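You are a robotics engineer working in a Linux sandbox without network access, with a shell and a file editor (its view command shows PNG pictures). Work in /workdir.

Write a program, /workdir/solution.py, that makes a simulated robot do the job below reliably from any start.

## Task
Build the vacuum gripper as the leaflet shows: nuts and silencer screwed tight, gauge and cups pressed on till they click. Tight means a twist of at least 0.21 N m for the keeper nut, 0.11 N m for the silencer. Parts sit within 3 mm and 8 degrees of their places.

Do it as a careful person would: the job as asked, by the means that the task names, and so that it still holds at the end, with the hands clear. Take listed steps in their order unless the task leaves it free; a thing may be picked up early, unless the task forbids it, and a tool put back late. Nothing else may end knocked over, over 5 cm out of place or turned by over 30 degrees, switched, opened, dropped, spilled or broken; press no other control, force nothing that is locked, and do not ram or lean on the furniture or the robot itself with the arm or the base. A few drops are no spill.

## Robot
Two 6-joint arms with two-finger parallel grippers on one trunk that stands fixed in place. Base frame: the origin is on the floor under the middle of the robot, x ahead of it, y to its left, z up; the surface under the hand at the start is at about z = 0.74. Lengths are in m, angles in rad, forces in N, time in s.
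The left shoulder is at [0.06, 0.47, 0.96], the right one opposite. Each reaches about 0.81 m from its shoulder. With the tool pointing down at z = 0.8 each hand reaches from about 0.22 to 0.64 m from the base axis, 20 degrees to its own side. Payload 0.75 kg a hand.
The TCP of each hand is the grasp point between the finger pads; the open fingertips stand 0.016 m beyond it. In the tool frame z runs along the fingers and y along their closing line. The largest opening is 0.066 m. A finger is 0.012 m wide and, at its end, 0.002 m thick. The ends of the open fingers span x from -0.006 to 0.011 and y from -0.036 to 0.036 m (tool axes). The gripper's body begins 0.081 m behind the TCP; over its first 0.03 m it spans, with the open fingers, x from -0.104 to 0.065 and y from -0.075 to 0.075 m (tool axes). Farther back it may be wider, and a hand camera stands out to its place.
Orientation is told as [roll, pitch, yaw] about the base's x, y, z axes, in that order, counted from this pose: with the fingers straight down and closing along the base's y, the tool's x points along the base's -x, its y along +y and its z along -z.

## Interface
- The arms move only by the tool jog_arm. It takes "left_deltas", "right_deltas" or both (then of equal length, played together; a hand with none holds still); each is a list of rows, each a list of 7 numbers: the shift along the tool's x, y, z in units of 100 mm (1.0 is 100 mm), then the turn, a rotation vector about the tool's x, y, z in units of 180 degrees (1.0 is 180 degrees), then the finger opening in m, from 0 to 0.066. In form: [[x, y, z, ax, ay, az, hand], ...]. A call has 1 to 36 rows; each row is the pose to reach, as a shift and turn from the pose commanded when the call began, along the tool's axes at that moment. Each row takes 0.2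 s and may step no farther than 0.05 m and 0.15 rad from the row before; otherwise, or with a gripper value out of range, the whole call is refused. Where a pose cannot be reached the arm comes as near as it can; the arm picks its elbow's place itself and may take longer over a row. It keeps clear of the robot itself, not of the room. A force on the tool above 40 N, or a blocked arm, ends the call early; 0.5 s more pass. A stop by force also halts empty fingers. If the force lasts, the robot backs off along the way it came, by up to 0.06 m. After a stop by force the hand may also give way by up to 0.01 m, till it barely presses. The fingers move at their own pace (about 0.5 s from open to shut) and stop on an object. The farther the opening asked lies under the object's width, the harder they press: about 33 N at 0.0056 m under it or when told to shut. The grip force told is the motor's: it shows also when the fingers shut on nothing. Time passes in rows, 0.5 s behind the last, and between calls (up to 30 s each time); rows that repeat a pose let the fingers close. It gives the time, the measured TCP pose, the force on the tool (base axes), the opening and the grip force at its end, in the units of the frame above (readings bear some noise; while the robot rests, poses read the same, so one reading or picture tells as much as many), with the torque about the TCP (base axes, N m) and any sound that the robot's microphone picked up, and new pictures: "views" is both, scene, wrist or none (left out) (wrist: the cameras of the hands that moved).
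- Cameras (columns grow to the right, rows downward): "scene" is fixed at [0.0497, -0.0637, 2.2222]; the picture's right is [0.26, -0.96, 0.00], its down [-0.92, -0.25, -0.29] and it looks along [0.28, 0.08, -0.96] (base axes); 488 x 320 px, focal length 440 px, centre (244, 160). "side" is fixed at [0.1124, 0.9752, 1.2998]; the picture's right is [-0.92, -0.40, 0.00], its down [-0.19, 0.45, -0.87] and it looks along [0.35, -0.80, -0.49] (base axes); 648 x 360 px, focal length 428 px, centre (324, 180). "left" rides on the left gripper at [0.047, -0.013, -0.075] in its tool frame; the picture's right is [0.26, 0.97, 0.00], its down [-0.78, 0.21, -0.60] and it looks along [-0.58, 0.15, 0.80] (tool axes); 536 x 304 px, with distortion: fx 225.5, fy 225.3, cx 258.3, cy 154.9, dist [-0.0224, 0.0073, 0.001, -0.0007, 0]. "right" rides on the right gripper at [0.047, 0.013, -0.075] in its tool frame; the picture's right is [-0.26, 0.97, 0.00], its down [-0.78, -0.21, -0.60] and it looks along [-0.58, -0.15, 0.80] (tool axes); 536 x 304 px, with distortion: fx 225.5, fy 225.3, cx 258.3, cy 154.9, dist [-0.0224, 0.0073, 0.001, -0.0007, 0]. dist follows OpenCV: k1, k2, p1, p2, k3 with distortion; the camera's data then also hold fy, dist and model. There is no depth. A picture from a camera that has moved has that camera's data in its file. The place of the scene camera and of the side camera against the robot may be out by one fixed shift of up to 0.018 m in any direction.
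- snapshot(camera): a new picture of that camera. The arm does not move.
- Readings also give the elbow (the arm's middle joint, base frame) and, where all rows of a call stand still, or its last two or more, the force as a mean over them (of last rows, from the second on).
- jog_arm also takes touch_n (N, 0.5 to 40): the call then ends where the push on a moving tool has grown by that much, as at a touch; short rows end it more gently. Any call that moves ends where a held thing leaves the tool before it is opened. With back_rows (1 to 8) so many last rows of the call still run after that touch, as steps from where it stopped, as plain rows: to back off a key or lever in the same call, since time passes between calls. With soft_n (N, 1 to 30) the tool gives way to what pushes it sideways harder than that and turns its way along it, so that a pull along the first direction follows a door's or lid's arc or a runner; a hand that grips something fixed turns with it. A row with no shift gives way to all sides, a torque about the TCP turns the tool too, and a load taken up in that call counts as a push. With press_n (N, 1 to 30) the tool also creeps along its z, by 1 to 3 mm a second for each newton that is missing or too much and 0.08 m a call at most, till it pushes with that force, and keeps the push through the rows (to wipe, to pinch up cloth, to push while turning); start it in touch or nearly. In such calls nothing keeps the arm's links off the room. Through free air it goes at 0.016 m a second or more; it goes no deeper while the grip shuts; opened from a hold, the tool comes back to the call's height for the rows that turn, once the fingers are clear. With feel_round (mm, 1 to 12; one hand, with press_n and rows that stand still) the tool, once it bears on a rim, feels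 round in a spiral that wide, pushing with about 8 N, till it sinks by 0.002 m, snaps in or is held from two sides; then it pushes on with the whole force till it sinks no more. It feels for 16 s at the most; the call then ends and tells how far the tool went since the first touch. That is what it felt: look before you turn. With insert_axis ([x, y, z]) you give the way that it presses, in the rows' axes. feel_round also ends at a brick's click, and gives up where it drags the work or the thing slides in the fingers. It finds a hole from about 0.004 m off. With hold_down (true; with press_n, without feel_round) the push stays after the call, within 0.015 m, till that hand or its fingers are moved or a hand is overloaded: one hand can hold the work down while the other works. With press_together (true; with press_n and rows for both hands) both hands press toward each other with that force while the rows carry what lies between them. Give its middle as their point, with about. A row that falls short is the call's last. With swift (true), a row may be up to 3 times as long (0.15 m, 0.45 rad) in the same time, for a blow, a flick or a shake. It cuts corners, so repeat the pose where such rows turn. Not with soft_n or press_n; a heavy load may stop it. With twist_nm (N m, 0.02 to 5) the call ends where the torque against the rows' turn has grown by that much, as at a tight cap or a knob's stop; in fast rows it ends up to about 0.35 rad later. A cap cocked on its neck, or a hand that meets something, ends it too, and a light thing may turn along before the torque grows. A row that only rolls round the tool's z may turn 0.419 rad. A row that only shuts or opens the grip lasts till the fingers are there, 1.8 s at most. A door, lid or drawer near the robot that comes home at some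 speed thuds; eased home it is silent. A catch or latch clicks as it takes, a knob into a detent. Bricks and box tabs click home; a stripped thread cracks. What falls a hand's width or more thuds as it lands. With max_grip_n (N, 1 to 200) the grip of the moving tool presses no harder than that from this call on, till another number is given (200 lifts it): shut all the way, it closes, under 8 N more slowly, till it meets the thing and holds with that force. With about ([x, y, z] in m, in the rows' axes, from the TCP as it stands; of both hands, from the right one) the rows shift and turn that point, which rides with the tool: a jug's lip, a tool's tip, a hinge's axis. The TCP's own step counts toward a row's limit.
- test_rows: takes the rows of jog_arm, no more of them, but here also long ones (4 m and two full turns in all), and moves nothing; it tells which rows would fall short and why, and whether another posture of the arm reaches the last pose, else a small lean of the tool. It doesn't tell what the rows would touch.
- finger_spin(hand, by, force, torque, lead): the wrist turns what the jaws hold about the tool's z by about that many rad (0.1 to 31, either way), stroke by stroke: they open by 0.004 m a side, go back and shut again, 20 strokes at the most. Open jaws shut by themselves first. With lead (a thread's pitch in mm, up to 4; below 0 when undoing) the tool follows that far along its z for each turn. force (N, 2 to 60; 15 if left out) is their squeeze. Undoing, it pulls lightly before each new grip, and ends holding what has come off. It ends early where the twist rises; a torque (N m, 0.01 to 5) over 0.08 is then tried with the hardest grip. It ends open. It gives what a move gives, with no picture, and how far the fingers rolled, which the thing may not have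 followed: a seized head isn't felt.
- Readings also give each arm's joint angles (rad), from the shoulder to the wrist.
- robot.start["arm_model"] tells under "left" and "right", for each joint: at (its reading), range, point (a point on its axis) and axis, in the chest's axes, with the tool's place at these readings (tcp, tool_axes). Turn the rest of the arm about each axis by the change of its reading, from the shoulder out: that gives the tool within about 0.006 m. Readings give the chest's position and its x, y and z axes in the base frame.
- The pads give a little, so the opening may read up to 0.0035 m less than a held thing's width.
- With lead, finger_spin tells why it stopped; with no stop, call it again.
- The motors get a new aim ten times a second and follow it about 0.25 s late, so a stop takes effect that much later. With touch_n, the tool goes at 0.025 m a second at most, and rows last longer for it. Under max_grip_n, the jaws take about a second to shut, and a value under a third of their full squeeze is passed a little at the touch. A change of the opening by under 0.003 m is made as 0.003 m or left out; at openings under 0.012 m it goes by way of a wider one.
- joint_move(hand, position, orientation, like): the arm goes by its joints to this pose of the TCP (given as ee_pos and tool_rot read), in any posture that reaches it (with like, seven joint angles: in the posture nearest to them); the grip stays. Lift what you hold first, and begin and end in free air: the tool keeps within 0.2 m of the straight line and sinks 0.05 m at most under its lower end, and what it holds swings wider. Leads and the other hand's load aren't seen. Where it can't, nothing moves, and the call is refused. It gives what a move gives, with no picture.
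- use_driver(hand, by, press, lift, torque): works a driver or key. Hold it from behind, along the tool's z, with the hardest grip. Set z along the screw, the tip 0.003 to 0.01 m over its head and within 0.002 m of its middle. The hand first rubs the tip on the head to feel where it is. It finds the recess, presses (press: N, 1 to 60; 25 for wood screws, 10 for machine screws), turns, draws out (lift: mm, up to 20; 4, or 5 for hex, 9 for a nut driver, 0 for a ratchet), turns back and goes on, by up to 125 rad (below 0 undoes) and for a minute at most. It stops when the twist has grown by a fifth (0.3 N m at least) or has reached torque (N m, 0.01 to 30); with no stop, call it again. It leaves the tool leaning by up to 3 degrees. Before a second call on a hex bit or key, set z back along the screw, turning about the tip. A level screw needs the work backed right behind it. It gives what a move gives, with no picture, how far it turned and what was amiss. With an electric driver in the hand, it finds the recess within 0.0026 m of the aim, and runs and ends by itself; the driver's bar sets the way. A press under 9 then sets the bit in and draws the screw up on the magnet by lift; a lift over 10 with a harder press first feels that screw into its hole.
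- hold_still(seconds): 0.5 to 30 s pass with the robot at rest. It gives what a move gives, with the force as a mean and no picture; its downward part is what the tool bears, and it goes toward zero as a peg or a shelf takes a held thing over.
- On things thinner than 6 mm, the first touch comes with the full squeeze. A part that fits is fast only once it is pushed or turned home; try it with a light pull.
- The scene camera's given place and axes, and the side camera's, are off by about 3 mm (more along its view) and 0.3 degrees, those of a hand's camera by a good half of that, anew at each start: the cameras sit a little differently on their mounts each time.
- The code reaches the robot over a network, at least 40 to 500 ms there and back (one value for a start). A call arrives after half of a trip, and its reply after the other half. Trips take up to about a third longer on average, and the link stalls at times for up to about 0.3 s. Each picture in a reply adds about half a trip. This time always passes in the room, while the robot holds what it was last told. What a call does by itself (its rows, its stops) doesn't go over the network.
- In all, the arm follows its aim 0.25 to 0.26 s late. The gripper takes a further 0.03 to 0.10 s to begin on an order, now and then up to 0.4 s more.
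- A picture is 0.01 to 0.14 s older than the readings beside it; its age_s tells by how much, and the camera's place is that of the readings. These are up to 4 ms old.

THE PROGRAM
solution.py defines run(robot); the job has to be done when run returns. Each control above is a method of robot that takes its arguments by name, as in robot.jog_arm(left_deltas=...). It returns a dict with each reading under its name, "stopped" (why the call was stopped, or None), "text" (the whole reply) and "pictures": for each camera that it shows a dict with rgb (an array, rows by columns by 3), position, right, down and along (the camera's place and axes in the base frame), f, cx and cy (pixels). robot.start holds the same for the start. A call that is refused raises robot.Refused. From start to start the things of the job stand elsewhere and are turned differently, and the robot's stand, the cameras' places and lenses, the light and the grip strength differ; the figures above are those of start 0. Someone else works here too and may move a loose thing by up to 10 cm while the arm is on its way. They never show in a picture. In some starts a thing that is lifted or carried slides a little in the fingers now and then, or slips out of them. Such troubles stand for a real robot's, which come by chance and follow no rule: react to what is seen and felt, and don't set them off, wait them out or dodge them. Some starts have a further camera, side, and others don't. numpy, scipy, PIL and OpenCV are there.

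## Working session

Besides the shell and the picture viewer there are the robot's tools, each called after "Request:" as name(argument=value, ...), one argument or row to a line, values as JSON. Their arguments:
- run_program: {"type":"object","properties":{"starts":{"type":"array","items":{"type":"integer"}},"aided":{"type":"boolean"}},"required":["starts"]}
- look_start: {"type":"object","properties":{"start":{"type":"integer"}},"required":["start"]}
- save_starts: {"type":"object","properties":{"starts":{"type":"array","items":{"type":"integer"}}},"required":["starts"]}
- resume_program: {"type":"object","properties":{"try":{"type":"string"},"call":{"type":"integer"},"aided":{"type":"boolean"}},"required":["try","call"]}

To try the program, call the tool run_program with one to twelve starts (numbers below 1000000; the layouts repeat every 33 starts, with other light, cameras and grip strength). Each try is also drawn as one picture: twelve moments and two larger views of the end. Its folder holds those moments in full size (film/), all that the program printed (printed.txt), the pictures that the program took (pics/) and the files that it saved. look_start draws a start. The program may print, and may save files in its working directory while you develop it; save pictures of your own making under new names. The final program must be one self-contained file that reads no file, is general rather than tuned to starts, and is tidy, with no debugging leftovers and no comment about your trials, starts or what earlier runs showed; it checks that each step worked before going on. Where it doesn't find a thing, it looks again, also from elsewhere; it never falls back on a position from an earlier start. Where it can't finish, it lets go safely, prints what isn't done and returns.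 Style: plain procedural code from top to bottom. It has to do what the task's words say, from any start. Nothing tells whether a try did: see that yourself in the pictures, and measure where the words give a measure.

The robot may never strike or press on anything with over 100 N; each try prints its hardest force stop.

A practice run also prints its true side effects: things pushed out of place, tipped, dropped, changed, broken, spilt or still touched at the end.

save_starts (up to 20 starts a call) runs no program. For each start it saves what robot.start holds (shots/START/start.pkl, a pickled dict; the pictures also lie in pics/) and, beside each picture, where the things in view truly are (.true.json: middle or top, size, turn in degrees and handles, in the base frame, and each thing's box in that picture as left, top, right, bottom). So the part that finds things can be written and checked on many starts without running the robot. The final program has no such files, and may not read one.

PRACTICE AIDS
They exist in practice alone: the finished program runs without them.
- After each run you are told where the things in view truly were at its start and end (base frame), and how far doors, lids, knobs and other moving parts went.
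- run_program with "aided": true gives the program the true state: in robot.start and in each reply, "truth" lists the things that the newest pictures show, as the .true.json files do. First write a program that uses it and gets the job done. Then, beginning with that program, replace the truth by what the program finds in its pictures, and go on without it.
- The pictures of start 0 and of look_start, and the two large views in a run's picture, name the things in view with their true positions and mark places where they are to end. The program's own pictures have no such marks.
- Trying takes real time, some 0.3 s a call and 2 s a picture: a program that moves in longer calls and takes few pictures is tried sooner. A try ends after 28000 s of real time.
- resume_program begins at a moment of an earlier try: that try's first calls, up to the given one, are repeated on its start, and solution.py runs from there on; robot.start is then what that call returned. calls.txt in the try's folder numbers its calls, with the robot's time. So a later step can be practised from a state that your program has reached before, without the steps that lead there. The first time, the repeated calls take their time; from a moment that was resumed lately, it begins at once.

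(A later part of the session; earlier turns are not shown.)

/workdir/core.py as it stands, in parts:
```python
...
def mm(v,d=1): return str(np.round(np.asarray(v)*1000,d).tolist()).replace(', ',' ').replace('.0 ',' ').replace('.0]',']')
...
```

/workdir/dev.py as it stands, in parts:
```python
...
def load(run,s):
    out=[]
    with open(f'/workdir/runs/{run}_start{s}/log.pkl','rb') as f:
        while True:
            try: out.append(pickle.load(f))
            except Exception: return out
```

```bash
cd /workdir && for s in 166 167 168 169 170 171 174; do echo "=== $s"; grep -n -B7 -A1 "TROUBLE\|STOP" runs/026_start$s/notes.txt | grep -v "scene " | cut -c1-230 | head -24; done
```

```text
=== 166
616- 882/1833 #589   at [-0.7 0.2 1.2] seated 0.0 TRUE [606 -22] foot 740.0 tilt 0 yaw -14.0
617- 891/1895 #590 turned 3.79 of 3.80 total 26.6 F [16.0, -9.0, -0.0] M [0.14, 0.2, 0.08] op 28.1 
618- 898/1909 #592   part nut m0.61 n92 s0 c0.59 up1.00
619- 898/1909 #592   at [-0.7 0.4 0.4] seated 3.8 TRUE [606 -22] foot 740.0 tilt 0 yaw -14.0
620- 906/1962 #593 turned 3.78 of 3.80 total 30.3 F [7.0, -5.0, 0.0] M [-0.12, 0.06, 0.16] op 28.2 
621- 913/1975 #595   part nut m0.61 n90 s0 c0.59 up1.00
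622- 913/1975 #595   at [-0.7 0.4 -0.1] seated 7.6 TRUE [606 -22] foot 740.0 tilt 0 yaw -14.0
623: 917/1995 #596 STOP stopped in row 6 (left hand): the torque grew by the amount asked; the commanded pose is now the measured one
624- 917/1995 #596 turned 0.42 of 3.80 total 30.8 F [-3.0, 4.0, 0.0] M [-0.15, -0.11, -0.29] op 28.1 stopped in row 6 (left hand): the torque grew by the amount asked; the commanded pose is now the measured one
625- 921/2006 #600   part nut m0.62 n94 s0 c0.57 up1.00
626- 921/2006 #600   at [-0.4 0.5 0.4] seated 8.0 TRUE [606 -22] foot 740.0 tilt 0 yaw -14.0
627: 926/2025 #602 STOP stopped in row 7 (left hand): the torque grew by the amount asked; the commanded pose is now the measured one
628- 926/2025 #602 turned 0.14 of 0.50 total 30.9 F [-8.0, 5.0, -0.0] M [-0.08, -0.41, -0.12] op 28.4 stopped in row 7 (left hand): the torque grew by the amount asked; the commanded pose is now the measured one
--
635- 950/2059 #612   part nut m0.68 n133 s1 c0.65 up1.00
636- 950/2059 #612 approach nut miss [0 0.5 -18.7] turn 14.0 off [-3.2 -1.9 -1.7]
637- 952/2063 #614   part nut m0.75 n160 s1 c0.50 up1.00
638- 952/2063 #614 approach nut miss [-1 -0.9 1.4] turn 7.0 off [-2.8 -2.6 -0.5]
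639- 954/2067 #616   part nut m0.76 n160 s1 c0.49 up1.00
640- 954/2067 #616 approach nut miss [0.2 -0.8 -0.7] turn 22.0 off [-3.2 -2.9 -0.8]
641- 956/2069 #617 closed 28.2
642: 958/2072 #618 STOP stopped in row 3 (right hand): the held thing left the tool; the commanded pose is now the measured one
643: 958/2072 #618 TROUBLE the nut slipped
644- 960/2073 #619 DROPPED [604.3 -23.2 764.6]
=== 167
610- 878/2148 #581   at [0.3 -0.5 1.9] seated 0.0 TRUE [525 0] foot 801.0 tilt 0 yaw -159.0
611- 882/2174 #582 turned 1.39 of 1.40 total 26.5 F [-9.0, -13.0, 2.0] M [0.12, 0.01, 0.14] op 28.6 
612- 890/2209 #584 turned 1.40 of 1.40 total 27.9 F [-11.0, -16.0, 3.0] M [0.46, -0.06, 0.11] op 28.8 
613- 899/2249 #586 turned 1.40 of 1.40 total 29.3 F [-12.0, -15.0, 2.0] M [0.44, -0.19, 0.12] op 28.3 
614- 903/2261 #588   part nut m0.71 n128 s0 c0.50 up1.00
615- 903/2261 #588   at [0.2 -0.8 0.8] seated 0.0 TRUE [525 0] foot 800.0 tilt 0 yaw -41.0
616- 908/2287 #589 turned 1.39 of 1.40 total 30.7 F [-7.0, -11.0, 1.0] M [0.31, -0.15, 0.14] op 28.6 
617: 915/2320 #591 STOP stopped in row 9 (right hand): the torque grew by the amount asked; the commanded pose is now the measured one
618- 915/2320 #591 turned 0.73 of 1.40 total 31.4 F [6.0, 7.0, 4.0] M [-0.38, 0.16, -0.39] op 28.3 stopped in row 9 (right hand): the torque grew by the amount asked; the commanded pose is now the measured one
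619- 920/2329 #595   part nut m0.69 n116 s0 c0.42 up1.00
620- 920/2329 #595   at [0.4 -0.8 0.4] seated 2.1 TRUE [525 0] foot 800.0 tilt 0 yaw -151.0
621: 925/2351 #597 STOP stopped in row 8 (right hand): the torque grew by the amount asked; the commanded pose is now the measured one
622- 925/2351 #597 turned 0.17 of 0.50 total 31.6 F [6.0, 5.0, 1.0] M [-0.26, -0.01, -0.13] op 28.3 stopped in row 8 (right hand): the torque grew by the amount asked; the commanded pose is now the measured one
--
679-1098/3044 #662 turned 2.44 of 2.44 total 24.4 F [-9.0, -16.0, 2.0] M [0.32, -0.07, 0.12] op 28.8 
680-1103/3060 #664   part nut m0.67 n114 s0 c0.49 up1.00
681-1103/3060 #664   at [0.3 -0.5 1.7] seated 0.0 TRUE [445 0] foot 801.0 tilt 0 yaw -54.0
682-1110/3123 #665 turned 2.44 of 2.44 total 26.8 F [-10.0, -16.0, 2.0] M [0.39, -0.09, 0.12] op 28.6 
683-1121/3182 #667 turned 2.44 of 2.44 total 29.3 F [-12.0, -18.0, 3.0] M [0.42, -0.17, 0.13] op 28.3 
684-1126/3197 #669   part nut m0.69 n117 s0 c0.47 up1.00
685-1126/3197 #669   at [0.3 -0.2 0.8] seated 0.0 TRUE [445 0] foot 800.0 tilt 0 yaw 26.0
686:1131/3226 #670 STOP stopped in row 10 (right hand): the torque grew by the amount asked; the commanded pose is now the measured one
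687-1131/3226 #670 turned 0.99 of 2.44 total 30.3 F [-5.0, -4.0, -4.0] M [0.17, -0.17, -0.18] op 28.6 stopped in row 10 (right hand): the torque grew by the amount asked; the commanded pose is now the measured one
688-1137/3243 #674   part nut m0.75 n122 s0 c0.46 up1.00
=== 168
611- 832/2007 #591   at [0 -0 1.6] seated 0.0 TRUE [460 -301] foot 740.0 tilt 0 yaw 14.0
612- 836/2042 #592 turned 1.39 of 1.40 total 26.6 F [-8.0, -10.0, 3.0] M [0.08, 0.05, 0.08] op 28.8 
613- 844/2092 #594 turned 1.40 of 1.40 total 28.0 F [-4.0, -9.0, 2.0] M [0.29, 0.01, 0.07] op 28.4 
614- 851/2131 #596 turned 1.40 of 1.40 total 29.4 F [-12.0, -14.0, 6.0] M [0.47, 0.09, 0.07] op 28.2 
615- 854/2151 #598   part nut m0.68 n112 s0 c0.53 up1.00
616- 854/2151 #598   at [-0.2 -0.1 0.2] seated 4.2 TRUE [460 -301] foot 740.0 tilt 0 yaw 14.0
617- 858/2174 #599 turned 1.40 of 1.40 total 30.8 F [-9.0, -11.0, 2.0] M [0.48, -0.14, 0.17] op 28.8 
618: 864/2197 #601 STOP stopped in row 6 (right hand): the torque grew by the amount asked; the commanded pose is now the measured one
619- 864/2197 #601 turned 0.40 of 1.40 total 31.2 F [-8.0, -5.0, -4.0] M [0.03, -0.44, -0.36] op 28.1 stopped in row 6 (right hand): the torque grew by the amount asked; the commanded pose is now the measured one
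620- 868/2203 #605   part nut m0.71 n112 s0 c0.53 up1.00
621- 868/2203 #605   at [-0 0.1 -0.4] seated 6.0 TRUE [460 -301] foot 740.0 tilt 0 yaw 14.0
622- 874/2229 #607 turned 0.49 of 0.50 total 31.7 F [9.0, 8.0, -2.0] M [-0.03, 0.09, 0.24] op 28.8 
623: 878/2242 #609 STOP stopped in row 4 (right hand): the torque grew by the amount asked; the commanded pose is now the measured one
624- 878/2242 #609 turned 0.16 of 1.40 total 31.8 F [-8.0, -4.0, -4.0] M [-0.04, -0.15, -0.41] op 28.2 stopped in row 4 (right hand): the torque grew by the amount asked; the commanded pose is now the measured one
625- 882/2252 #613   part nut m0.64 n101 s0 c0.49 up1.00
626- 882/2252 #613   at [-0.3 -0 -0.2] seated 6.9 TRUE [460 -301] foot 740.0 tilt 0 yaw 14.0
627: 887/2271 #615 STOP stopped in row 8 (right hand): the torque grew by the amount asked; the commanded pose is now the measured one
628- 887/2271 #615 turned 0.18 of 0.50 total 32.2 F [-8.0, -6.0, -6.0] M [0.21, -0.28, -0.23] op 28.2 stopped in row 8 (right hand): the torque grew by the amount asked; the commanded pose is now the measured one
--
681-1039/2808 #677 turned 2.45 of 2.44 total 24.4 F [-5.0, -7.0, 4.0] M [0.18, 0.1, 0.04] op 28.7 
682-1044/2827 #679   part nut m0.61 n103 s0 c0.50 up1.00
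683-1044/2827 #679   at [0.5 0.3 2] seated 0.0 TRUE [445 0] foot 801.0 tilt 0 yaw -25.0
684-1050/2868 #680 turned 2.45 of 2.44 total 26.9 F [-8.0, -12.0, 4.0] M [0.35, 0.04, 0.09] op 28.7 
685-1060/2925 #682 turned 2.45 of 2.44 total 29.3 F [-3.0, -4.0, 5.0] M [0.27, 0.2, 0.05] op 28.1 
=== 169
103- 164/243 #89 press 11.9 h 3.5 d [-0.3 0.3 0][9 8 -2] F [-5.0, 8.0, 13.0] M [-0.14, -0.2, -0.01] op 0.0 
104- 164/244 #90 press 12.3 h 2.4 d [0.1 0.7 0][10 6 -0] F [6.0, -6.0, 15.0] M [0.09, 0.03, -0.01] op 0.0 
105- 166/246 #91 press 13.6 h 1.4 d [0.5 0.3 0][10 8 2] F [-4.0, 7.0, 15.0] M [-0.2, -0.21, 0.04] op 0.0 
106- 166/248 #92 press 15.1 h -0.1 d [0.7 0 0][9 7 1] F [6.0, -7.0, 18.0] M [-0.09, -0.07, 0.02] op 0.0 
107- 167/250 #93 press 16.2 h -1.1 d [0.6 0.1 0][7 4 1] F [10.0, -12.0, 20.0] M [0.07, -0.01, 0.0] op 0.0 
108- 168/252 #94 press 17.7 h -1.2 d [0.2 -0.4 0][5 1 3] F [2.0, -2.0, 22.0] M [-0.34, -0.29, 0.04] op 0.0 
109- 169/254 #95 press 21.8 h -0.9 d [-0.3 -0.5 0][7 2 -0] F [11.0, -12.0, 25.0] M [0.01, -0.14, -0.01] op 0.0 
110: 171/256 #96 STOP stopped in row 1 (left hand): the force on the tool passed its limit at 40 N (the readings are from after the stop); the commanded pose is now the measured one
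111- 171/256 #96 press 26.5 h 1.3 d [0.8 0.7 0][6 1 2] F [-0.0, 0.0, 2.0] M [0.16, 0.1, 0.0] op 0.0 stopped in row 1 (left hand): the force on the tool passed its limit at 40 N (the readings are from after the stop); the commanded
--
672-1061/2478 #652 turned 1.39 of 1.40 total 26.5 F [-11.0, -14.0, 3.0] M [0.42, -0.04, 0.1] op 28.9 
673-1069/2516 #654 turned 1.40 of 1.40 total 27.9 F [-11.0, -13.0, 4.0] M [0.29, 0.13, 0.11] op 28.2 
674-1078/2561 #656 turned 1.40 of 1.40 total 29.3 F [-11.0, -14.0, 3.0] M [0.37, -0.13, 0.1] op 28.6 
675-1081/2573 #658   part nut m0.66 n121 s0 c0.49 up1.00
676-1081/2573 #658   at [0.8 -0.9 0.7] seated 4.2 
677-1086/2600 #659 turned 1.40 of 1.40 total 30.7 F [-10.0, -12.0, 3.0] M [0.36, 0.01, 0.13] op 28.9 
678-1093/2645 #661 turned 1.39 of 1.40 total 32.1 F [-8.0, -12.0, 1.0] M [0.41, -0.04, 0.24] op 28.2 
679:1099/2670 #663 STOP stopped in row 4 (right hand): the torque grew by the amount asked; the commanded pose is now the measured one
680-1099/2670 #663 turned 0.23 of 1.40 total 32.3 F [-9.0, -8.0, -4.0] M [0.14, -0.18, -0.2] op 28.6 stopped in row 4 (right hand): the torque grew by the amount asked; the commanded pose is now the measured one
681-1103/2680 #667   part nut m0.65 n114 s1 c0.45 up1.00
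682-1103/2680 #667   at [0.8 -0.6 0.3] seated 7.4 
683-1110/2723 #669 turned 0.47 of 0.50 total 33.0 F [13.0, 11.0, 0.0] M [-0.06, 0.25, 0.41] op 28.9 
684-1119/2778 #672 turned 1.38 of 1.40 total 34.4 F [-11.0, -13.0, 3.0] M [0.25, -0.05, 0.4] op 28.2 
685:1125/2807 #674 STOP stopped in row 6 (right hand): the torque grew by the amount asked; the commanded pose is now the measured one
=== 170
228- 311/509 #204 press 20.6 h 0.3 d [-0.1 0.5 0][-2 5 6] F [2.0, -2.0, 23.0] M [-0.45, -0.33, -0.02] op 0.0 
229- 312/511 #205 press 25.2 h 0.4 d [-0.7 0.5 0][-3 12 4] F [7.0, -7.0, 23.0] M [-0.5, -0.34, 0.0] op 0.0 
230- 313/514 #206 press 27.0 h 0.6 d [-2.1 1.5 0.1][12 16 -2] F [4.0, -4.0, 25.0] M [-0.09, 0.04, 0.0] op 0.0 
231- 316/519 #207 sway
232- 316/519 #207 press 27.0 h -0.2 d [-3 2.9 0.1][19 25 3] F [11.0, -14.0, 16.0] M [0.12, 0.08, -0.03] op 0.0 
233- 317/522 #208 press 27.0 h -0.8 d [-2.6 2 0.1][21 23 -3] F [-14.0, 16.0, 29.0] M [-0.2, -0.11, 0.01] op 0.0 
234- 318/524 #209 press 27.0 h -0.8 d [-2.1 2.4 0.1][20 24 4] F [-14.0, 17.0, 29.0] M [-0.16, -0.09, -0.06] op 0.0 
235: 319/526 #210 STOP stopped in row 3 (left hand): the force on the tool passed its limit at 40 N (the readings are from after the stop); the commanded pose is now the measured one
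236- 319/526 #210 sway
--
604- 974/2254 #580 turned 1.41 of 1.40 total 26.5 F [-11.0, -14.0, 3.0] M [0.44, 0.08, 0.13] op 28.8 
605- 983/2301 #582 turned 1.40 of 1.40 total 27.9 F [-9.0, -14.0, 3.0] M [0.31, -0.16, 0.09] op 28.3 
606- 992/2347 #584 turned 1.39 of 1.40 total 29.3 F [-7.0, -12.0, 1.0] M [0.22, -0.14, 0.12] op 28.3 
607- 996/2364 #586   part nut m0.73 n134 s2 c0.43 up1.00
608- 996/2364 #586   at [0.8 0.3 0.3] seated 4.2 TRUE [290 -314] foot 740.0 tilt 0 yaw -131.0
609-1001/2393 #587 turned 1.40 of 1.40 total 30.7 F [-9.0, -14.0, 4.0] M [0.17, 0.09, 0.12] op 28.8 
610-1010/2446 #589 turned 1.38 of 1.40 total 32.1 F [-10.0, -14.0, 4.0] M [0.34, -0.04, 0.4] op 28.3 
611:1016/2473 #591 STOP stopped in row 4 (right hand): the torque grew by the amount asked; the commanded pose is now the measured one
612-1016/2473 #591 turned 0.19 of 1.40 total 32.3 F [-9.0, -6.0, -4.0] M [0.14, -0.29, -0.28] op 28.5 stopped in row 4 (right hand): the torque grew by the amount asked; the commanded pose is now the measured one
613-1020/2482 #595   part nut m0.65 n118 s1 c0.40 up1.00
614-1020/2482 #595   at [0.3 0.3 0.5] seated 7.4 TRUE [290 -314] foot 740.0 tilt 0 yaw -131.0
615:1026/2500 #597 STOP stopped in row 11 (right hand): the torque grew by the amount asked; the commanded pose is now the measured one
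616-1026/2500 #597 turned 0.29 of 0.50 total 32.8 F [-3.0, -0.0, -5.0] M [0.02, -0.23, -0.46] op 28.2 stopped in row 11 (right hand): the torque grew by the amount asked; the commanded pose is now the measured one
--
=== 171
391- 461/816 #352 PLAN stem [40 70] left True 0.57 lean 20 from [313 56 740] to [526 74 786]
392- 470/828 #354   part stem m0.15 n27 s0 c0.00 up1.00
393- 470/829 #354   part stem m0.15 n27 s0 c0.00 up1.00
394- 470/829 #354 GONE stem [313 56 765]
395: 470/829 #354 TROUBLE the stem is not as it was seen
--
680- 988/2245 #639   at [0.8 0 1.3] seated 0.0 TRUE [445 -230] foot 740.0 tilt 0 yaw 140.0
681- 993/2275 #640 turned 1.40 of 1.40 total 26.6 F [-8.0, -10.0, 4.0] M [0.38, 0.15, 0.16] op 28.2 
682-1001/2304 #642 turned 1.40 of 1.40 total 28.0 F [-11.0, -16.0, 4.0] M [0.4, 0.0, 0.13] op 28.5 
683-1010/2347 #644 turned 1.40 of 1.40 total 29.4 F [-11.0, -14.0, 5.0] M [0.39, 0.07, 0.09] op 28.8 
684-1014/2365 #646   part nut m0.72 n118 s1 c0.42 up1.00
685-1014/2365 #646   at [0.7 0.6 -0.4] seated 4.2 TRUE [445 -230] foot 740.0 tilt 0 yaw 140.0
686-1018/2387 #647 turned 1.38 of 1.40 total 30.8 F [-9.0, -13.0, 3.0] M [0.44, 0.04, 0.37] op 28.2 
687:1026/2420 #649 STOP stopped in row 8 (right hand): the torque grew by the amount asked; the commanded pose is now the measured one
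688-1026/2420 #649 turned 0.54 of 1.40 total 31.3 F [-4.0, -3.0, -4.0] M [-0.01, -0.23, -0.38] op 28.2 stopped in row 8 (right hand): the torque grew by the amount asked; the commanded pose is now the measured one
689-1030/2435 #653   part nut m0.73 n120 s1 c0.43 up1.00
690-1030/2435 #653   at [0.7 1 -0.3] seated 6.1 TRUE [445 -230] foot 740.0 tilt 0 yaw 140.0
691-1038/2481 #655 turned 0.50 of 0.50 total 31.8 F [12.0, 9.0, -1.0] M [-0.09, 0.36, 0.25] op 28.8 
692:1043/2502 #657 STOP stopped in row 4 (right hand): the torque grew by the amount asked; the commanded pose is now the measured one
693-1043/2502 #657 turned 0.15 of 1.40 total 31.9 F [-9.0, -6.0, -4.0] M [0.05, -0.17, -0.25] op 28.2 stopped in row 4 (right hand): the torque grew by the amount asked; the commanded pose is now the measured one
694-1047/2510 #661   part nut m0.62 n114 s0 c0.44 up1.00
695-1047/2510 #661   at [0.6 0.9 0.1] seated 7.0 TRUE [445 -230] foot 740.0 tilt 0 yaw 140.0
696-1054/2543 #663 turned 0.47 of 0.50 total 32.7 F [25.0, 23.0, -7.0] M [0.03, 0.2, 0.46] op 28.2 
697:1059/2562 #665 STOP stopped in row 4 (right hand): the torque grew by the amount asked; the commanded pose is now the measured one
=== 174
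579- 822/1735 #553   at [-0.1 -0.5 1.5] seated 0.0 TRUE [648 -119] foot 740.0 tilt 0 yaw -137.0
580- 830/1785 #554 turned 3.79 of 3.80 total 22.8 F [7.0, -4.0, 0.0] M [-0.09, -0.28, 0.06] op 28.3 
581- 837/1796 #556   part nut m0.61 n94 s1 c0.53 up1.00
582- 837/1796 #556   at [-0 -0.3 0.8] seated 0.0 TRUE [648 -119] foot 740.0 tilt 0 yaw -137.0
583- 844/1851 #557 turned 3.79 of 3.80 total 26.5 F [3.0, -0.0, -2.0] M [-0.16, -0.31, 0.05] op 28.8 
584- 852/1862 #559   part nut m0.61 n94 s0 c0.52 up1.00
585- 852/1862 #559   at [0 -0.3 0] seated 3.8 TRUE [648 -119] foot 740.0 tilt 0 yaw -137.0
586: 858/1907 #560 STOP stopped in row 22 (left hand): the torque grew by the amount asked; the commanded pose is now the measured one
587- 858/1907 #560 turned 2.44 of 3.80 total 29.0 F [0.0, 0.0, 1.0] M [-0.09, 0.15, -0.35] op 28.3 stopped in row 22 (left hand): the torque grew by the amount asked; the commanded pose is now the measured one
588- 866/1935 #564   part nut m0.56 n94 s0 c0.52 up1.00
589- 866/1935 #564   at [-0.2 -0.1 -0.2] seated 6.2 TRUE [648 -119] foot 740.0 tilt 0 yaw -137.0
590: 868/1949 #565 STOP stopped in row 3 (left hand): the held thing left the tool; the commanded pose is now the measured one
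591: 868/1949 #565 TROUBLE the left arm met something
--
630- 946/2085 #604 offer m0.72 n280 s3 miss [-2.1 1.9 -20.1] turn [18 18 0] TRUE [527 198] foot 821.0 tilt 0 yaw 138.0
631- 949/2110 #606   held m0.45 n43 s4 | m0.57 n55 s1 |  [-0.7 -0.1 -1.1][-0 -1 0]
632- 949/2111 #606 offer m0.71 n287 s3 miss [-2.7 1.9 -19.1] turn [27 32 0] TRUE [528 198] foot 821.0 tilt 0 yaw 137.0
633- 952/2132 #608   held m0.27 n25 s0 | m0.58 n54 s5 | SLID [-0 0 -5.6][-0 -33 -0]
634- 952/2133 #608 offer m0.72 n302 s4 miss [-2.6 1.9 -20.3] turn [6 23 0] TRUE [528 198] foot 821.0 tilt 0 yaw 136.0
635- 954/2155 #610   held m0.58 n54 s0 | m0.58 n54 s0 |  [0.1 -0 -0.2][0 -0 -0]
636- 954/2155 #610 offer m0.71 n295 s3 miss [-2.7 1.9 -20.6] turn [18 38 0] TRUE [527 198] foot 821.0 tilt 1 yaw 136.0
637: 956/2170 #611 STOP stopped in row 3 (left hand): the force on the tool passed its limit at 41 N (the readings are from after the stop); the commanded pose is now the measured one
638: 956/2170 #611 TROUBLE the left arm met something
639- 964/2185 #614   held m0.55 n51 s0 | m0.56 n52 s0 |  [-0 -0 -0.2][0 -1 0]
```

```bash
cd /workdir && cat > tr.sh <<'EOF'
#!/bin/bash
# tr.sh RUN START before after maxlines
grep -B$3 -A$4 "TROUBLE" runs/$1_start$2/notes.txt | grep -v " scene " | sed -e 's/; the commanded pose is now the measured one//g; s/ (the readings are from after the stop)//g; s/stopped in row/row/g; s/the torque grew by the amount asked/TQ/g; s/the force on the tool passed its limit at/F/g' | cut -c1-170 | head -$5
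EOF
chmod +x tr.sh; for s in 167 168 170 171; do echo "=== $s"; grep -B3 -A0 "TROUBLE the right arm met\|TROUBLE the nut slipped" runs/026_start$s/notes.txt | sed -e 's/; the commanded pose is now the measured one//g; s/the torque grew by the amount asked/TQ/g' | cut -c1-170; done; echo == 166; ./tr.sh 026 166 2 12 50
```

```text
=== 167
1149/3313 #680   part nut m0.74 n139 s1 c0.39 up1.00
1149/3313 #680   at [0.1 -0.3 0.5] seated 1.5 TRUE [445 0] foot 800.0 tilt 0 yaw -38.0
1152/3336 #681 STOP stopped in row 3 (right hand): the held thing left the tool
1152/3336 #681 TROUBLE the right arm met something
=== 168
1084/3035 #695   part nut m0.65 n112 s1 c0.47 up1.00
1084/3035 #695   at [0.1 0 0.2] seated 6.7 TRUE [445 -1] foot 800.0 tilt 0 yaw -25.0
1086/3051 #696 STOP stopped in row 3 (right hand): the held thing left the tool
1086/3051 #696 TROUBLE the right arm met something
--
1131/3181 #722   part nut m0.64 n118 s0 c0.46 up1.00
1131/3181 #722   at [0.2 0.3 0.6] seated 0.8 TRUE [445 0] foot 800.0 tilt 0 yaw -29.0
1134/3196 #723 STOP stopped in row 3 (right hand): the held thing left the tool
1134/3196 #723 TROUBLE the right arm met something
--
1173/3255 #738 closed 28.6
1174/3266 #740   held m0.16 n16 s0 | m0.50 n55 s8 | SLID [2.9 -1.2 5.1][-0 36 0]
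1176/3275 #741 STOP stopped in row 3 (left hand): the held thing left the tool
1176/3275 #741 TROUBLE the nut slipped
=== 170
1262/3511 #682   part nut m0.71 n134 s0 c0.42 up1.00
1262/3511 #682   at [-0.1 0.2 0.3] seated 7.0 TRUE [445 0] foot 800.0 tilt 0 yaw -54.0
1264/3532 #683 STOP stopped in row 3 (right hand): the held thing left the tool
1264/3532 #683 TROUBLE the right arm met something
=== 171
1322/3743 #768   part nut m0.73 n124 s0 c0.36 up1.00
1322/3743 #768   at [0 1.5 -0.1] seated 7.7 TRUE [445 0] foot 800.0 tilt 0 yaw 170.0
1324/3762 #769 STOP stopped in row 3 (right hand): the held thing left the tool
1324/3762 #769 TROUBLE the right arm met something
== 166
 956/2069 #617 closed 28.2
 958/2072 #618 STOP row 3 (right hand): the held thing left the tool
 958/2072 #618 TROUBLE the nut slipped
 960/2073 #619 DROPPED [604.3 -23.2 764.6]
 974/2091 #624   part nut m0.40 n33 s22 c-0.00 up0.00
 979/2098 #626   part nut m0.50 n38 s1 c-0.06 up0.00
 987/2108 #628   part nut m0.50 n50 s1 c-0.00 up-0.00
 987/2108 #628 GONE nut [593 397 754]
 987/2108 #628 TROUBLE no nut is found that can be taken
1005/2127 #634   part nut m0.70 n12 s0 c0.67 up1.00
1010/2133 #636   part nut m0.70 n12 s0 c0.54 up1.00
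1015/2141 #638   part nut m0.92 n10 s1 c0.58 up-0.00
1015/2141 #638 GONE nut [574 -10 754]
1015/2141 #638 TROUBLE no nut is found that can be taken
1032/2159 #643   part nut m0.94 n9 s0 c0.68 up-0.00
1038/2165 #645   part nut m0.73 n20 s0 c0.52 up0.00
1038/2165 #645 TROUBLE no nut is found that can be taken
1056/2182 #650   part nut m0.75 n10 s1 c0.52 up0.00
1061/2190 #652   part nut m0.70 n13 s0 c0.58 up1.00
1061/2192 #652 TROUBLE no nut is found that can be taken
1081/2214 #657   part nut m0.67 n27 s9 c0.43 up0.00
1081/2214 #657 TROUBLE no nut is found that can be taken
```

```bash
cd /workdir && cat > lg.py <<'EOF'
import sys
from dev import *
def showlog(run,s,a,b):
    L=load(run,s)
    for e in L[a:b]:
        r=e['r'];kw=e['kw']
        if e['call']=='snapshot': print(e['n'],'snap',kw['camera']);continue
        h='left' if 'left_deltas' in kw else 'right';rows=kw.get(h+'_deltas',[])
        print(e['n'],h,len(rows),'grip',mm(rows[-1][6]),{k:v for k,v in kw.items() if 'deltas' not in k},'t',r['time_s'],'pos',mm(r[h+'_ee_pos']),'op',mm(r[h+'_opening']),'gf',r[h+'_grasp_force'],'F',r[h+'_force'],(r['stopped'] or '')[:70],r.get('heard',''))
if __name__=='__main__': showlog(sys.argv[1],*map(int,sys.argv[2:]))
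EOF
python lg.py 026 167 668 686; python lg.py 026 166 608 622; grep -c "left the tool" runs/02[345]*/notes.txt | grep -v ":0"
```

```text
668 snap right
669 right 21 grip 0.0 {'twist_nm': 0.3} t 1131.3 pos [443.1 -0.7 823.4] op 28.6 gf 28.6 F [-4.6, -4.1, -4.4] stopped in row 10 (right hand): the torque grew by the amount asked; t 
670 right 1 grip 45.0 {} t 1133.2 pos [443.3 -0.9 823.4] op 44.6 gf 0.1 F [-1.3, -2.2, -1.3]  
671 right 2 grip 45.0 {} t 1134.2 pos [442.9 -1 823.3] op 44.6 gf 0.1 F [-6.1, -6.3, -1.4]  
672 right 10 grip 45.0 {} t 1137.0 pos [444.9 0.6 829] op 44.6 gf 0.1 F [-12.6, -10.1, 0.3]  
673 snap right
674 right 3 grip 45.0 {} t 1139.0 pos [443.5 -1.4 819.7] op 44.6 gf 0.1 F [4.6, 4.3, 1.3]  
675 right 14 grip 0.0 {'twist_nm': 0.3} t 1144.4 pos [443.7 -1.3 820] op 28.3 gf 28.2 F [-3.6, -2.2, -1.9] stopped in row 14 (right hand): the torque grew by the amount asked; t 
676 right 1 grip 45.0 {} t 1145.9 pos [443.6 -1.5 819.9] op 45.4 gf 0.1 F [-2.8, -3.0, -0.3]  
677 right 2 grip 45.0 {} t 1146.9 pos [444.8 0.3 825.6] op 45.4 gf 0.2 F [-7.9, -8.1, -0.8]  
678 right 6 grip 45.0 {} t 1149.2 pos [446.1 -5.3 807.1] op 47.3 gf 12.1 F [-12.4, -12.5, 1.0]  
679 snap right
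680 right 3 grip 45.0 {} t 1152.0 pos [441.2 -7.8 828.1] op 46.1 gf 0.1 F [-11.6, -12.7, 0.1] stopped in row 3 (right hand): the held thing left the tool; the comma 
681 right 3 grip 45.0 {} t 1153.3 pos [440.3 -7.8 853.9] op 46.1 gf 0.0 F [-7.7, -7.0, -1.9]  
682 right 32 grip 45.0 {} t 1160.3 pos [137.2 -678.8 1061.2] op 46.1 gf 0.0 F [3.2, -5.9, 3.4]  
683 snap scene
684 left 26 grip 66.0 {} t 1167.6 pos [376.4 38.1 914.6] op 66.1 gf 0.3 F [-5.5, 7.3, -1.6]  
685 snap left
608 right 33 grip 49.0 {} t 947.0 pos [602.5 -19.5 814] op 49.3 gf 0.1 F [-11.4, -7.4, 3.7]  
609 snap right
610 right 6 grip 49.0 {} t 949.7 pos [599.1 -21.2 787.9] op 49.3 gf 0.2 F [0.7, 0.3, 1.8]  
611 snap right
612 right 5 grip 49.0 {} t 952.3 pos [599.8 -20.4 768.1] op 49.3 gf 0.0 F [-12.9, -7.3, 4.7]  
613 snap right
614 right 2 grip 49.0 {} t 954.3 pos [598.9 -21 770] op 49.3 gf 0.1 F [-6.5, -3.6, -1.7]  
615 snap right
616 right 1 grip 0.0 {} t 956.2 pos [599.7 -20.9 771.1] op 28.2 gf 32.8 F [-4.9, -2.8, -0.1]  
617 right 3 grip 0.0 {} t 958.2 pos [599.1 -22.9 796.3] op 0.0 gf 25.9 F [-4.8, -1.9, -0.4] stopped in row 3 (right hand): the held thing left the tool; the comma 
618 right 3 grip 0.0 {} t 959.5 pos [598.9 -23 796.2] op 0.0 gf 26.4 F [-8.7, -5.0, 1.7]  
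619 right 3 grip 0.0 {} t 960.7 pos [598.3 -24.4 809.2] op 0.0 gf 25.3 F [13.6, 8.2, -5.0]  
620 right 33 grip 0.0 {} t 968.1 pos [135.5 -677.2 1062] op 0.0 gf 25.7 F [2.7, -5.3, 4.0]  
621 snap scene
runs/025_start142/notes.txt:2
```

```bash
cd /workdir && for s in 169 170 171; do echo "=== $s"; grep "nut" runs/026_start$s/notes.txt | grep "scene\|GONE\|TROUBLE\|PLAN\|BUILT" | cut -c1-130 | head -34; done
```

```text
=== 169
   6/10 #4 scene nut 0.87 [587 -304 740] 1.0
   6/10 #4 scene nut 0.85 [555 -430 740] 1.0
  59/77 #24 scene nut 0.86 [582 -308 740] 1.0
  59/77 #24 scene nut 0.85 [550 -433 740] 1.0
 183/271 #102 scene nut 0.87 [582 -307 740] 1.0
 183/271 #102 scene nut 0.85 [551 -433 740] 1.0
 480/814 #335 scene nut 0.87 [582 -309 740] 1.0
 480/814 #335 scene nut 0.86 [551 -433 740] 1.0
 641/1086 #435 scene nut 0.86 [581 -308 740] 1.0
 641/1086 #435 scene nut 0.84 [550 -433 740] 1.0
 758/1339 #515 scene nut 0.87 [582 -309 740] 1.0
 758/1339 #515 scene nut 0.85 [550 -433 740] 1.0
 758/1340 #515 PLAN nut [40 0] right True 1.53 lean 30 from [582 -309 740] to [520 2 800]
 821/1503 #553 GONE nut [520 2 817]
 831/1515 #556 scene nut 0.87 [550 -433 740] 1.0
 831/1515 #556 scene nut 0.78 [639 70 761] -1.0
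 831/1516 #556 PLAN nut [40 0] right True 1.57 lean 30 from [550 -433 740] to [520 2 800]
1142/2871 #685 BUILT nut [40 0]
1155/2885 #688 TROUBLE no nut is found that can be taken
1164/2894 #691 TROUBLE no nut is found that can be taken
1164/2897 #692 TROUBLE no nut is found that can be taken
1164/2900 #693 TROUBLE no nut is found that can be taken
1164/2905 #694 TROUBLE no nut is found that can be taken
=== 170
  10/14 #4 scene nut 0.76 [568 -483 740] 1.0
  10/14 #4 scene nut 0.54 [279 -305 740] 1.0
  63/81 #24 scene nut 0.78 [585 -481 740] 1.0
  63/81 #24 scene nut 0.57 [298 -305 740] 1.0
 181/265 #104 scene nut 0.77 [584 -480 740] 1.0
 181/265 #104 scene nut 0.56 [296 -307 740] 1.0
 467/801 #324 scene nut 0.75 [584 -480 740] 1.0
 467/801 #324 scene nut 0.58 [298 -305 740] 1.0
 644/1102 #433 scene nut 0.80 [585 -481 740] 1.0
 644/1102 #433 scene nut 0.55 [295 -302 740] 1.0
 757/1315 #501 scene nut 0.79 [585 -481 740] 1.0
 757/1315 #501 scene nut 0.56 [296 -307 740] 1.0
 757/1315 #501 PLAN nut [40 0] right True 1.7 lean 35 from [585 -481 740] to [531 0 801]
1033/2512 #602 BUILT nut [40 0]
1033/2513 #602 PLAN nut [-40 0] right True 1.2 lean 15 from [296 -307 740] to [451 1 801]
1273/3546 #686 scene nut 0.35 [293 434 754] 0.0
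1290/3569 #692 GONE nut [288 443 754]
1290/3569 #692 TROUBLE no nut is found that can be taken
1298/3578 #695 scene nut 0.28 [617 -95 754] 0.0
1306/3591 #697 PLAN nut [-40 0] right False 2.13 lean 25 from [615 -146 740] to [540 -380 740]
1336/3643 #715 TROUBLE no nut is found that can be taken
1356/3674 #722 TROUBLE no nut is found that can be taken
1412/3801 #748 BUILT nut [-40 0]
=== 171
  10/14 #4 scene nut 0.84 [475 -382 740] 1.0
  10/14 #4 scene nut 0.80 [444 -235 740] 1.0
  62/78 #24 scene nut 0.86 [480 -371 740] 1.0
  62/78 #24 scene nut 0.81 [448 -223 740] 1.0
 150/230 #93 scene nut 0.84 [483 -370 740] 1.0
 150/230 #93 scene nut 0.80 [448 -223 740] 1.0
 461/815 #352 scene nut 0.86 [480 -371 740] 1.0
 461/815 #352 scene nut 0.80 [449 -223 740] 1.0
 479/839 #357 scene nut 0.85 [483 -370 740] 1.0
 479/839 #357 scene nut 0.80 [449 -223 740] 1.0
 660/1161 #482 scene nut 0.86 [480 -371 740] 1.0
 660/1161 #482 scene nut 0.81 [448 -223 740] 1.0
 773/1390 #557 scene nut 0.86 [483 -370 740] 1.0
 773/1390 #557 scene nut 0.80 [448 -223 740] 1.0
 773/1391 #557 PLAN nut [40 0] right True 1.72 lean 35 from [483 -370 740] to [526 4 800]
1074/2602 #676 BUILT nut [40 0]
1074/2603 #676 PLAN nut [-40 0] right True 0.88 lean 15 from [448 -223 740] to [446 3 800]
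1333/3773 #772 scene nut 0.38 [605 369 754] 0.0
1350/3802 #778 GONE nut [595 369 754]
1350/3802 #778 TROUBLE no nut is found that can be taken
1360/3815 #781 scene nut 0.37 [605 237 754] 0.0
1376/3842 #787 GONE nut [595 237 754]
1376/3842 #787 TROUBLE no nut is found that can be taken
1404/3879 #796 PLAN nut [-40 0] left True 0.78 lean 10 from [506 326 740] to [446 3 799]
1410/3887 #798 GONE nut [506 326 751]
1410/3887 #798 TROUBLE the nut is not as it was seen
1423/3908 #803 PLAN nut [-40 0] left True 0.81 lean 10 from [519 328 739] to [446 3 799]
1428/3919 #805 GONE nut [519 328 750]
1428/3919 #805 TROUBLE the nut is not as it was seen
1451/3950 #814 PLAN nut [-40 0] left False 1.32 lean 55 from [516 347 755] to [460 500 740]
1457/3957 #816 GONE nut [509 339 755]
1457/3957 #816 TROUBLE the nut is not as it was seen
1473/3977 #821 PLAN nut [-40 0] left False 2.37 lean 55 from [506 321 754] to [460 500 740]
1480/3987 #823 GONE nut [506 332 754]
```

```bash
cd /workdir && awk '/PLAN nut/{f=1} f' runs/026_start169/notes.txt | grep -v " scene " | sed -e 's/; the commanded pose is now the measured one//g' | cut -c1-150 | sed -n 1,48p; ls runs/026_start169/ | grep "^05[3-6]" | tr '\n' ' '
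```

```text
 758/1340 #515 PLAN nut [40 0] right True 1.53 lean 30 from [582 -309 740] to [520 2 800]
 765/1346 #517   part nut m0.67 n91 s0 c0.78 up1.00
 765/1346 #517 approach nut miss [0.1 1.3 -47.3] turn 9.0 off [2.3 1.1 -0.4]
 768/1349 #519   part nut m0.67 n108 s0 c0.79 up1.00
 768/1349 #519 approach nut miss [0.5 1.4 -17.7] turn 5.0 off [1.8 1 -0.6]
 770/1352 #521   part nut m0.62 n110 s1 c0.63 up1.00
 770/1352 #521 approach nut miss [-0.3 -0.2 0.2] turn 8.0 off [2.1 1.6 -0.2]
 773/1354 #522 closed 28.6
 774/1357 #524   held m0.74 n89 s2 | m0.79 n95 s1 |  [-0.7 -0.8 0.3][0 2 -0]
 778/1363 #526   held m0.74 n88 s0 | m0.75 n91 s0 |  [-0.1 0.1 0.2][0 1 -0]
 778/1363 #526 offer m0.67 n124 s3 miss [-0.8 -0.7 -27.8] turn [-5 7 -0] TRUE [525 0] foot 828.0 tilt 1 yaw 33.0
 781/1367 #528   held m0.73 n87 s0 | m0.74 n88 s0 |  [-0.1 -0 -0][0 1 -0]
 781/1367 #528 offer m0.67 n141 s1 miss [-0.8 0.4 -15.7] turn [-6 5 -0] TRUE [525 -2] foot 816.0 tilt 1 yaw 34.0
 783/1370 #530   held m0.72 n84 s0 | m0.73 n87 s0 |  [-0.1 -0 0.1][0 -0 -0]
 783/1370 #530 offer m0.64 n129 s2 miss [-0.4 -0.4 -10.9] turn [-7 7 -0] TRUE [525 -1] foot 811.0 tilt 1 yaw 33.0
 785/1375 #532   held m0.71 n84 s0 | m0.72 n87 s0 |  [0.1 -0.1 -0][0 0 -0]
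 785/1376 #532 offer m0.65 n132 s2 miss [0.8 0.2 -9.7] turn [-4 2 -0] TRUE [524 -1] foot 810.0 tilt 0 yaw 33.0
 788/1384 #534   held m0.72 n85 s0 | m0.72 n87 s0 |  [-0.1 0 0.1][0 1 -0]
 788/1385 #534 offer m0.68 n136 s1 miss [-0.5 -0.2 -12.1] turn [-5 4 -0] TRUE [525 -1] foot 812.0 tilt 0 yaw 34.0
 790/1390 #536   held m0.71 n85 s0 | m0.72 n87 s0 |  [0 -0 -0][0 1 -0]
 790/1390 #536 offer m0.66 n134 s1 miss [-0.2 0.2 -9.4] turn [-1 1 -0] TRUE [525 -2] foot 809.0 tilt 0 yaw 34.0
 792/1400 #537 press 3.0 h 7.7 d [-0.5 0.1 0][-3 -1 -1] F [-6.0, -5.0, 5.0] M [0.02, -0.17, -0.04] op 28.6 
 792/1406 #538 press 3.7 h 8.2 d [0.2 0.8 0][-1 -3 -1] F [-13.0, -12.0, 5.0] M [0.09, -0.09, -0.1] op 28.6 
 793/1411 #539 press 4.0 h 7.6 d [0.2 -0.8 0][-1 -1 -4] F [14.0, 11.0, 1.0] M [-0.11, 0.15, 0.05] op 28.6 
 794/1416 #540 press 4.0 h 7.7 d [-0.3 -1 0][-3 0 -0] F [-12.0, -11.0, 7.0] M [0.09, -0.13, -0.12] op 28.6 
 795/1423 #541 press 4.0 h 7.1 d [-0.1 -0.3 0][-3 3 2] F [-12.0, -11.0, 7.0] M [0.08, -0.16, -0.09] op 28.6 
 796/1429 #542 press 4.0 h 6.8 d [0.9 0.4 -0][0 1 -2] F [5.0, 2.0, 10.0] M [-0.21, 0.18, 0.15] op 28.6 
 797/1436 #543 press 4.0 h 7.2 d [0.2 0 0][-2 1 4] F [14.0, 10.0, 3.0] M [-0.16, 0.11, 0.08] op 28.6 
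 803/1468 #547   part nut m0.15 n24 s9 c-0.01 up1.00
 807/1478 #549   part nut m0.31 n23 s0 c0.60 up-1.00
 814/1493 #551   part nut m0.45 n11 s0 c0.17 up0.00
 821/1503 #553   part nut m0.26 n18 s0 c0.50 up-1.00
 821/1503 #553 GONE nut [520 2 817]
 821/1503 #553 SEATED nut False 
 831/1516 #556 PLAN nut [40 0] right True 1.57 lean 30 from [550 -433 740] to [520 2 800]
 838/1523 #558   part nut m0.64 n84 s1 c0.26 up1.00
 838/1523 #558 approach nut miss [-0.8 1.7 -47.3] turn 8.0 off [1.2 1.7 -0.8]
 840/1527 #560   part nut m0.62 n100 s0 c0.32 up1.00
 840/1527 #560 approach nut miss [1.8 -0.3 -17.9] turn 4.0 off [1 1.8 -0.9]
 843/1530 #562   part nut m0.65 n115 s1 c0.36 up1.00
 843/1530 #562 approach nut miss [-1 -0.9 -0.1] turn 10.0 off [1 1.4 -0.6]
 845/1533 #564   part nut m0.67 n118 s1 c0.35 up1.00
 845/1533 #564 approach nut miss [-0.4 -0.5 -0.4] turn 18.0 off [0.7 1.5 -1.6]
 847/1535 #565 closed 28.6
 848/1538 #567   held m0.81 n97 s4 | m0.83 n100 s1 |  [-1.3 -0.5 -0.1][-1 2 0]
 857/1549 #569   held m0.71 n86 s0 | m0.72 n87 s0 |  [-0.1 0 0.4][-0 1 0]
 857/1550 #569 offer m0.65 n121 s3 miss [-0.9 1.2 -28.7] turn [1 4 0] 
 859/1555 #571   held m0.68 n82 s0 | m0.69 n84 s0 |  [0 -0 -0][-0 1 0]
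0530_offer.jpg 0532_offer.jpg 0534_offer.jpg 0536_offer.jpg 0547_part.jpg 0549_part.jpg 0551_part.jpg 0553_part.jpg 0558_part.jpg 0560_part.jpg 0562_part.jpg 0564_part.jpg 0569_offer.jpg 
```

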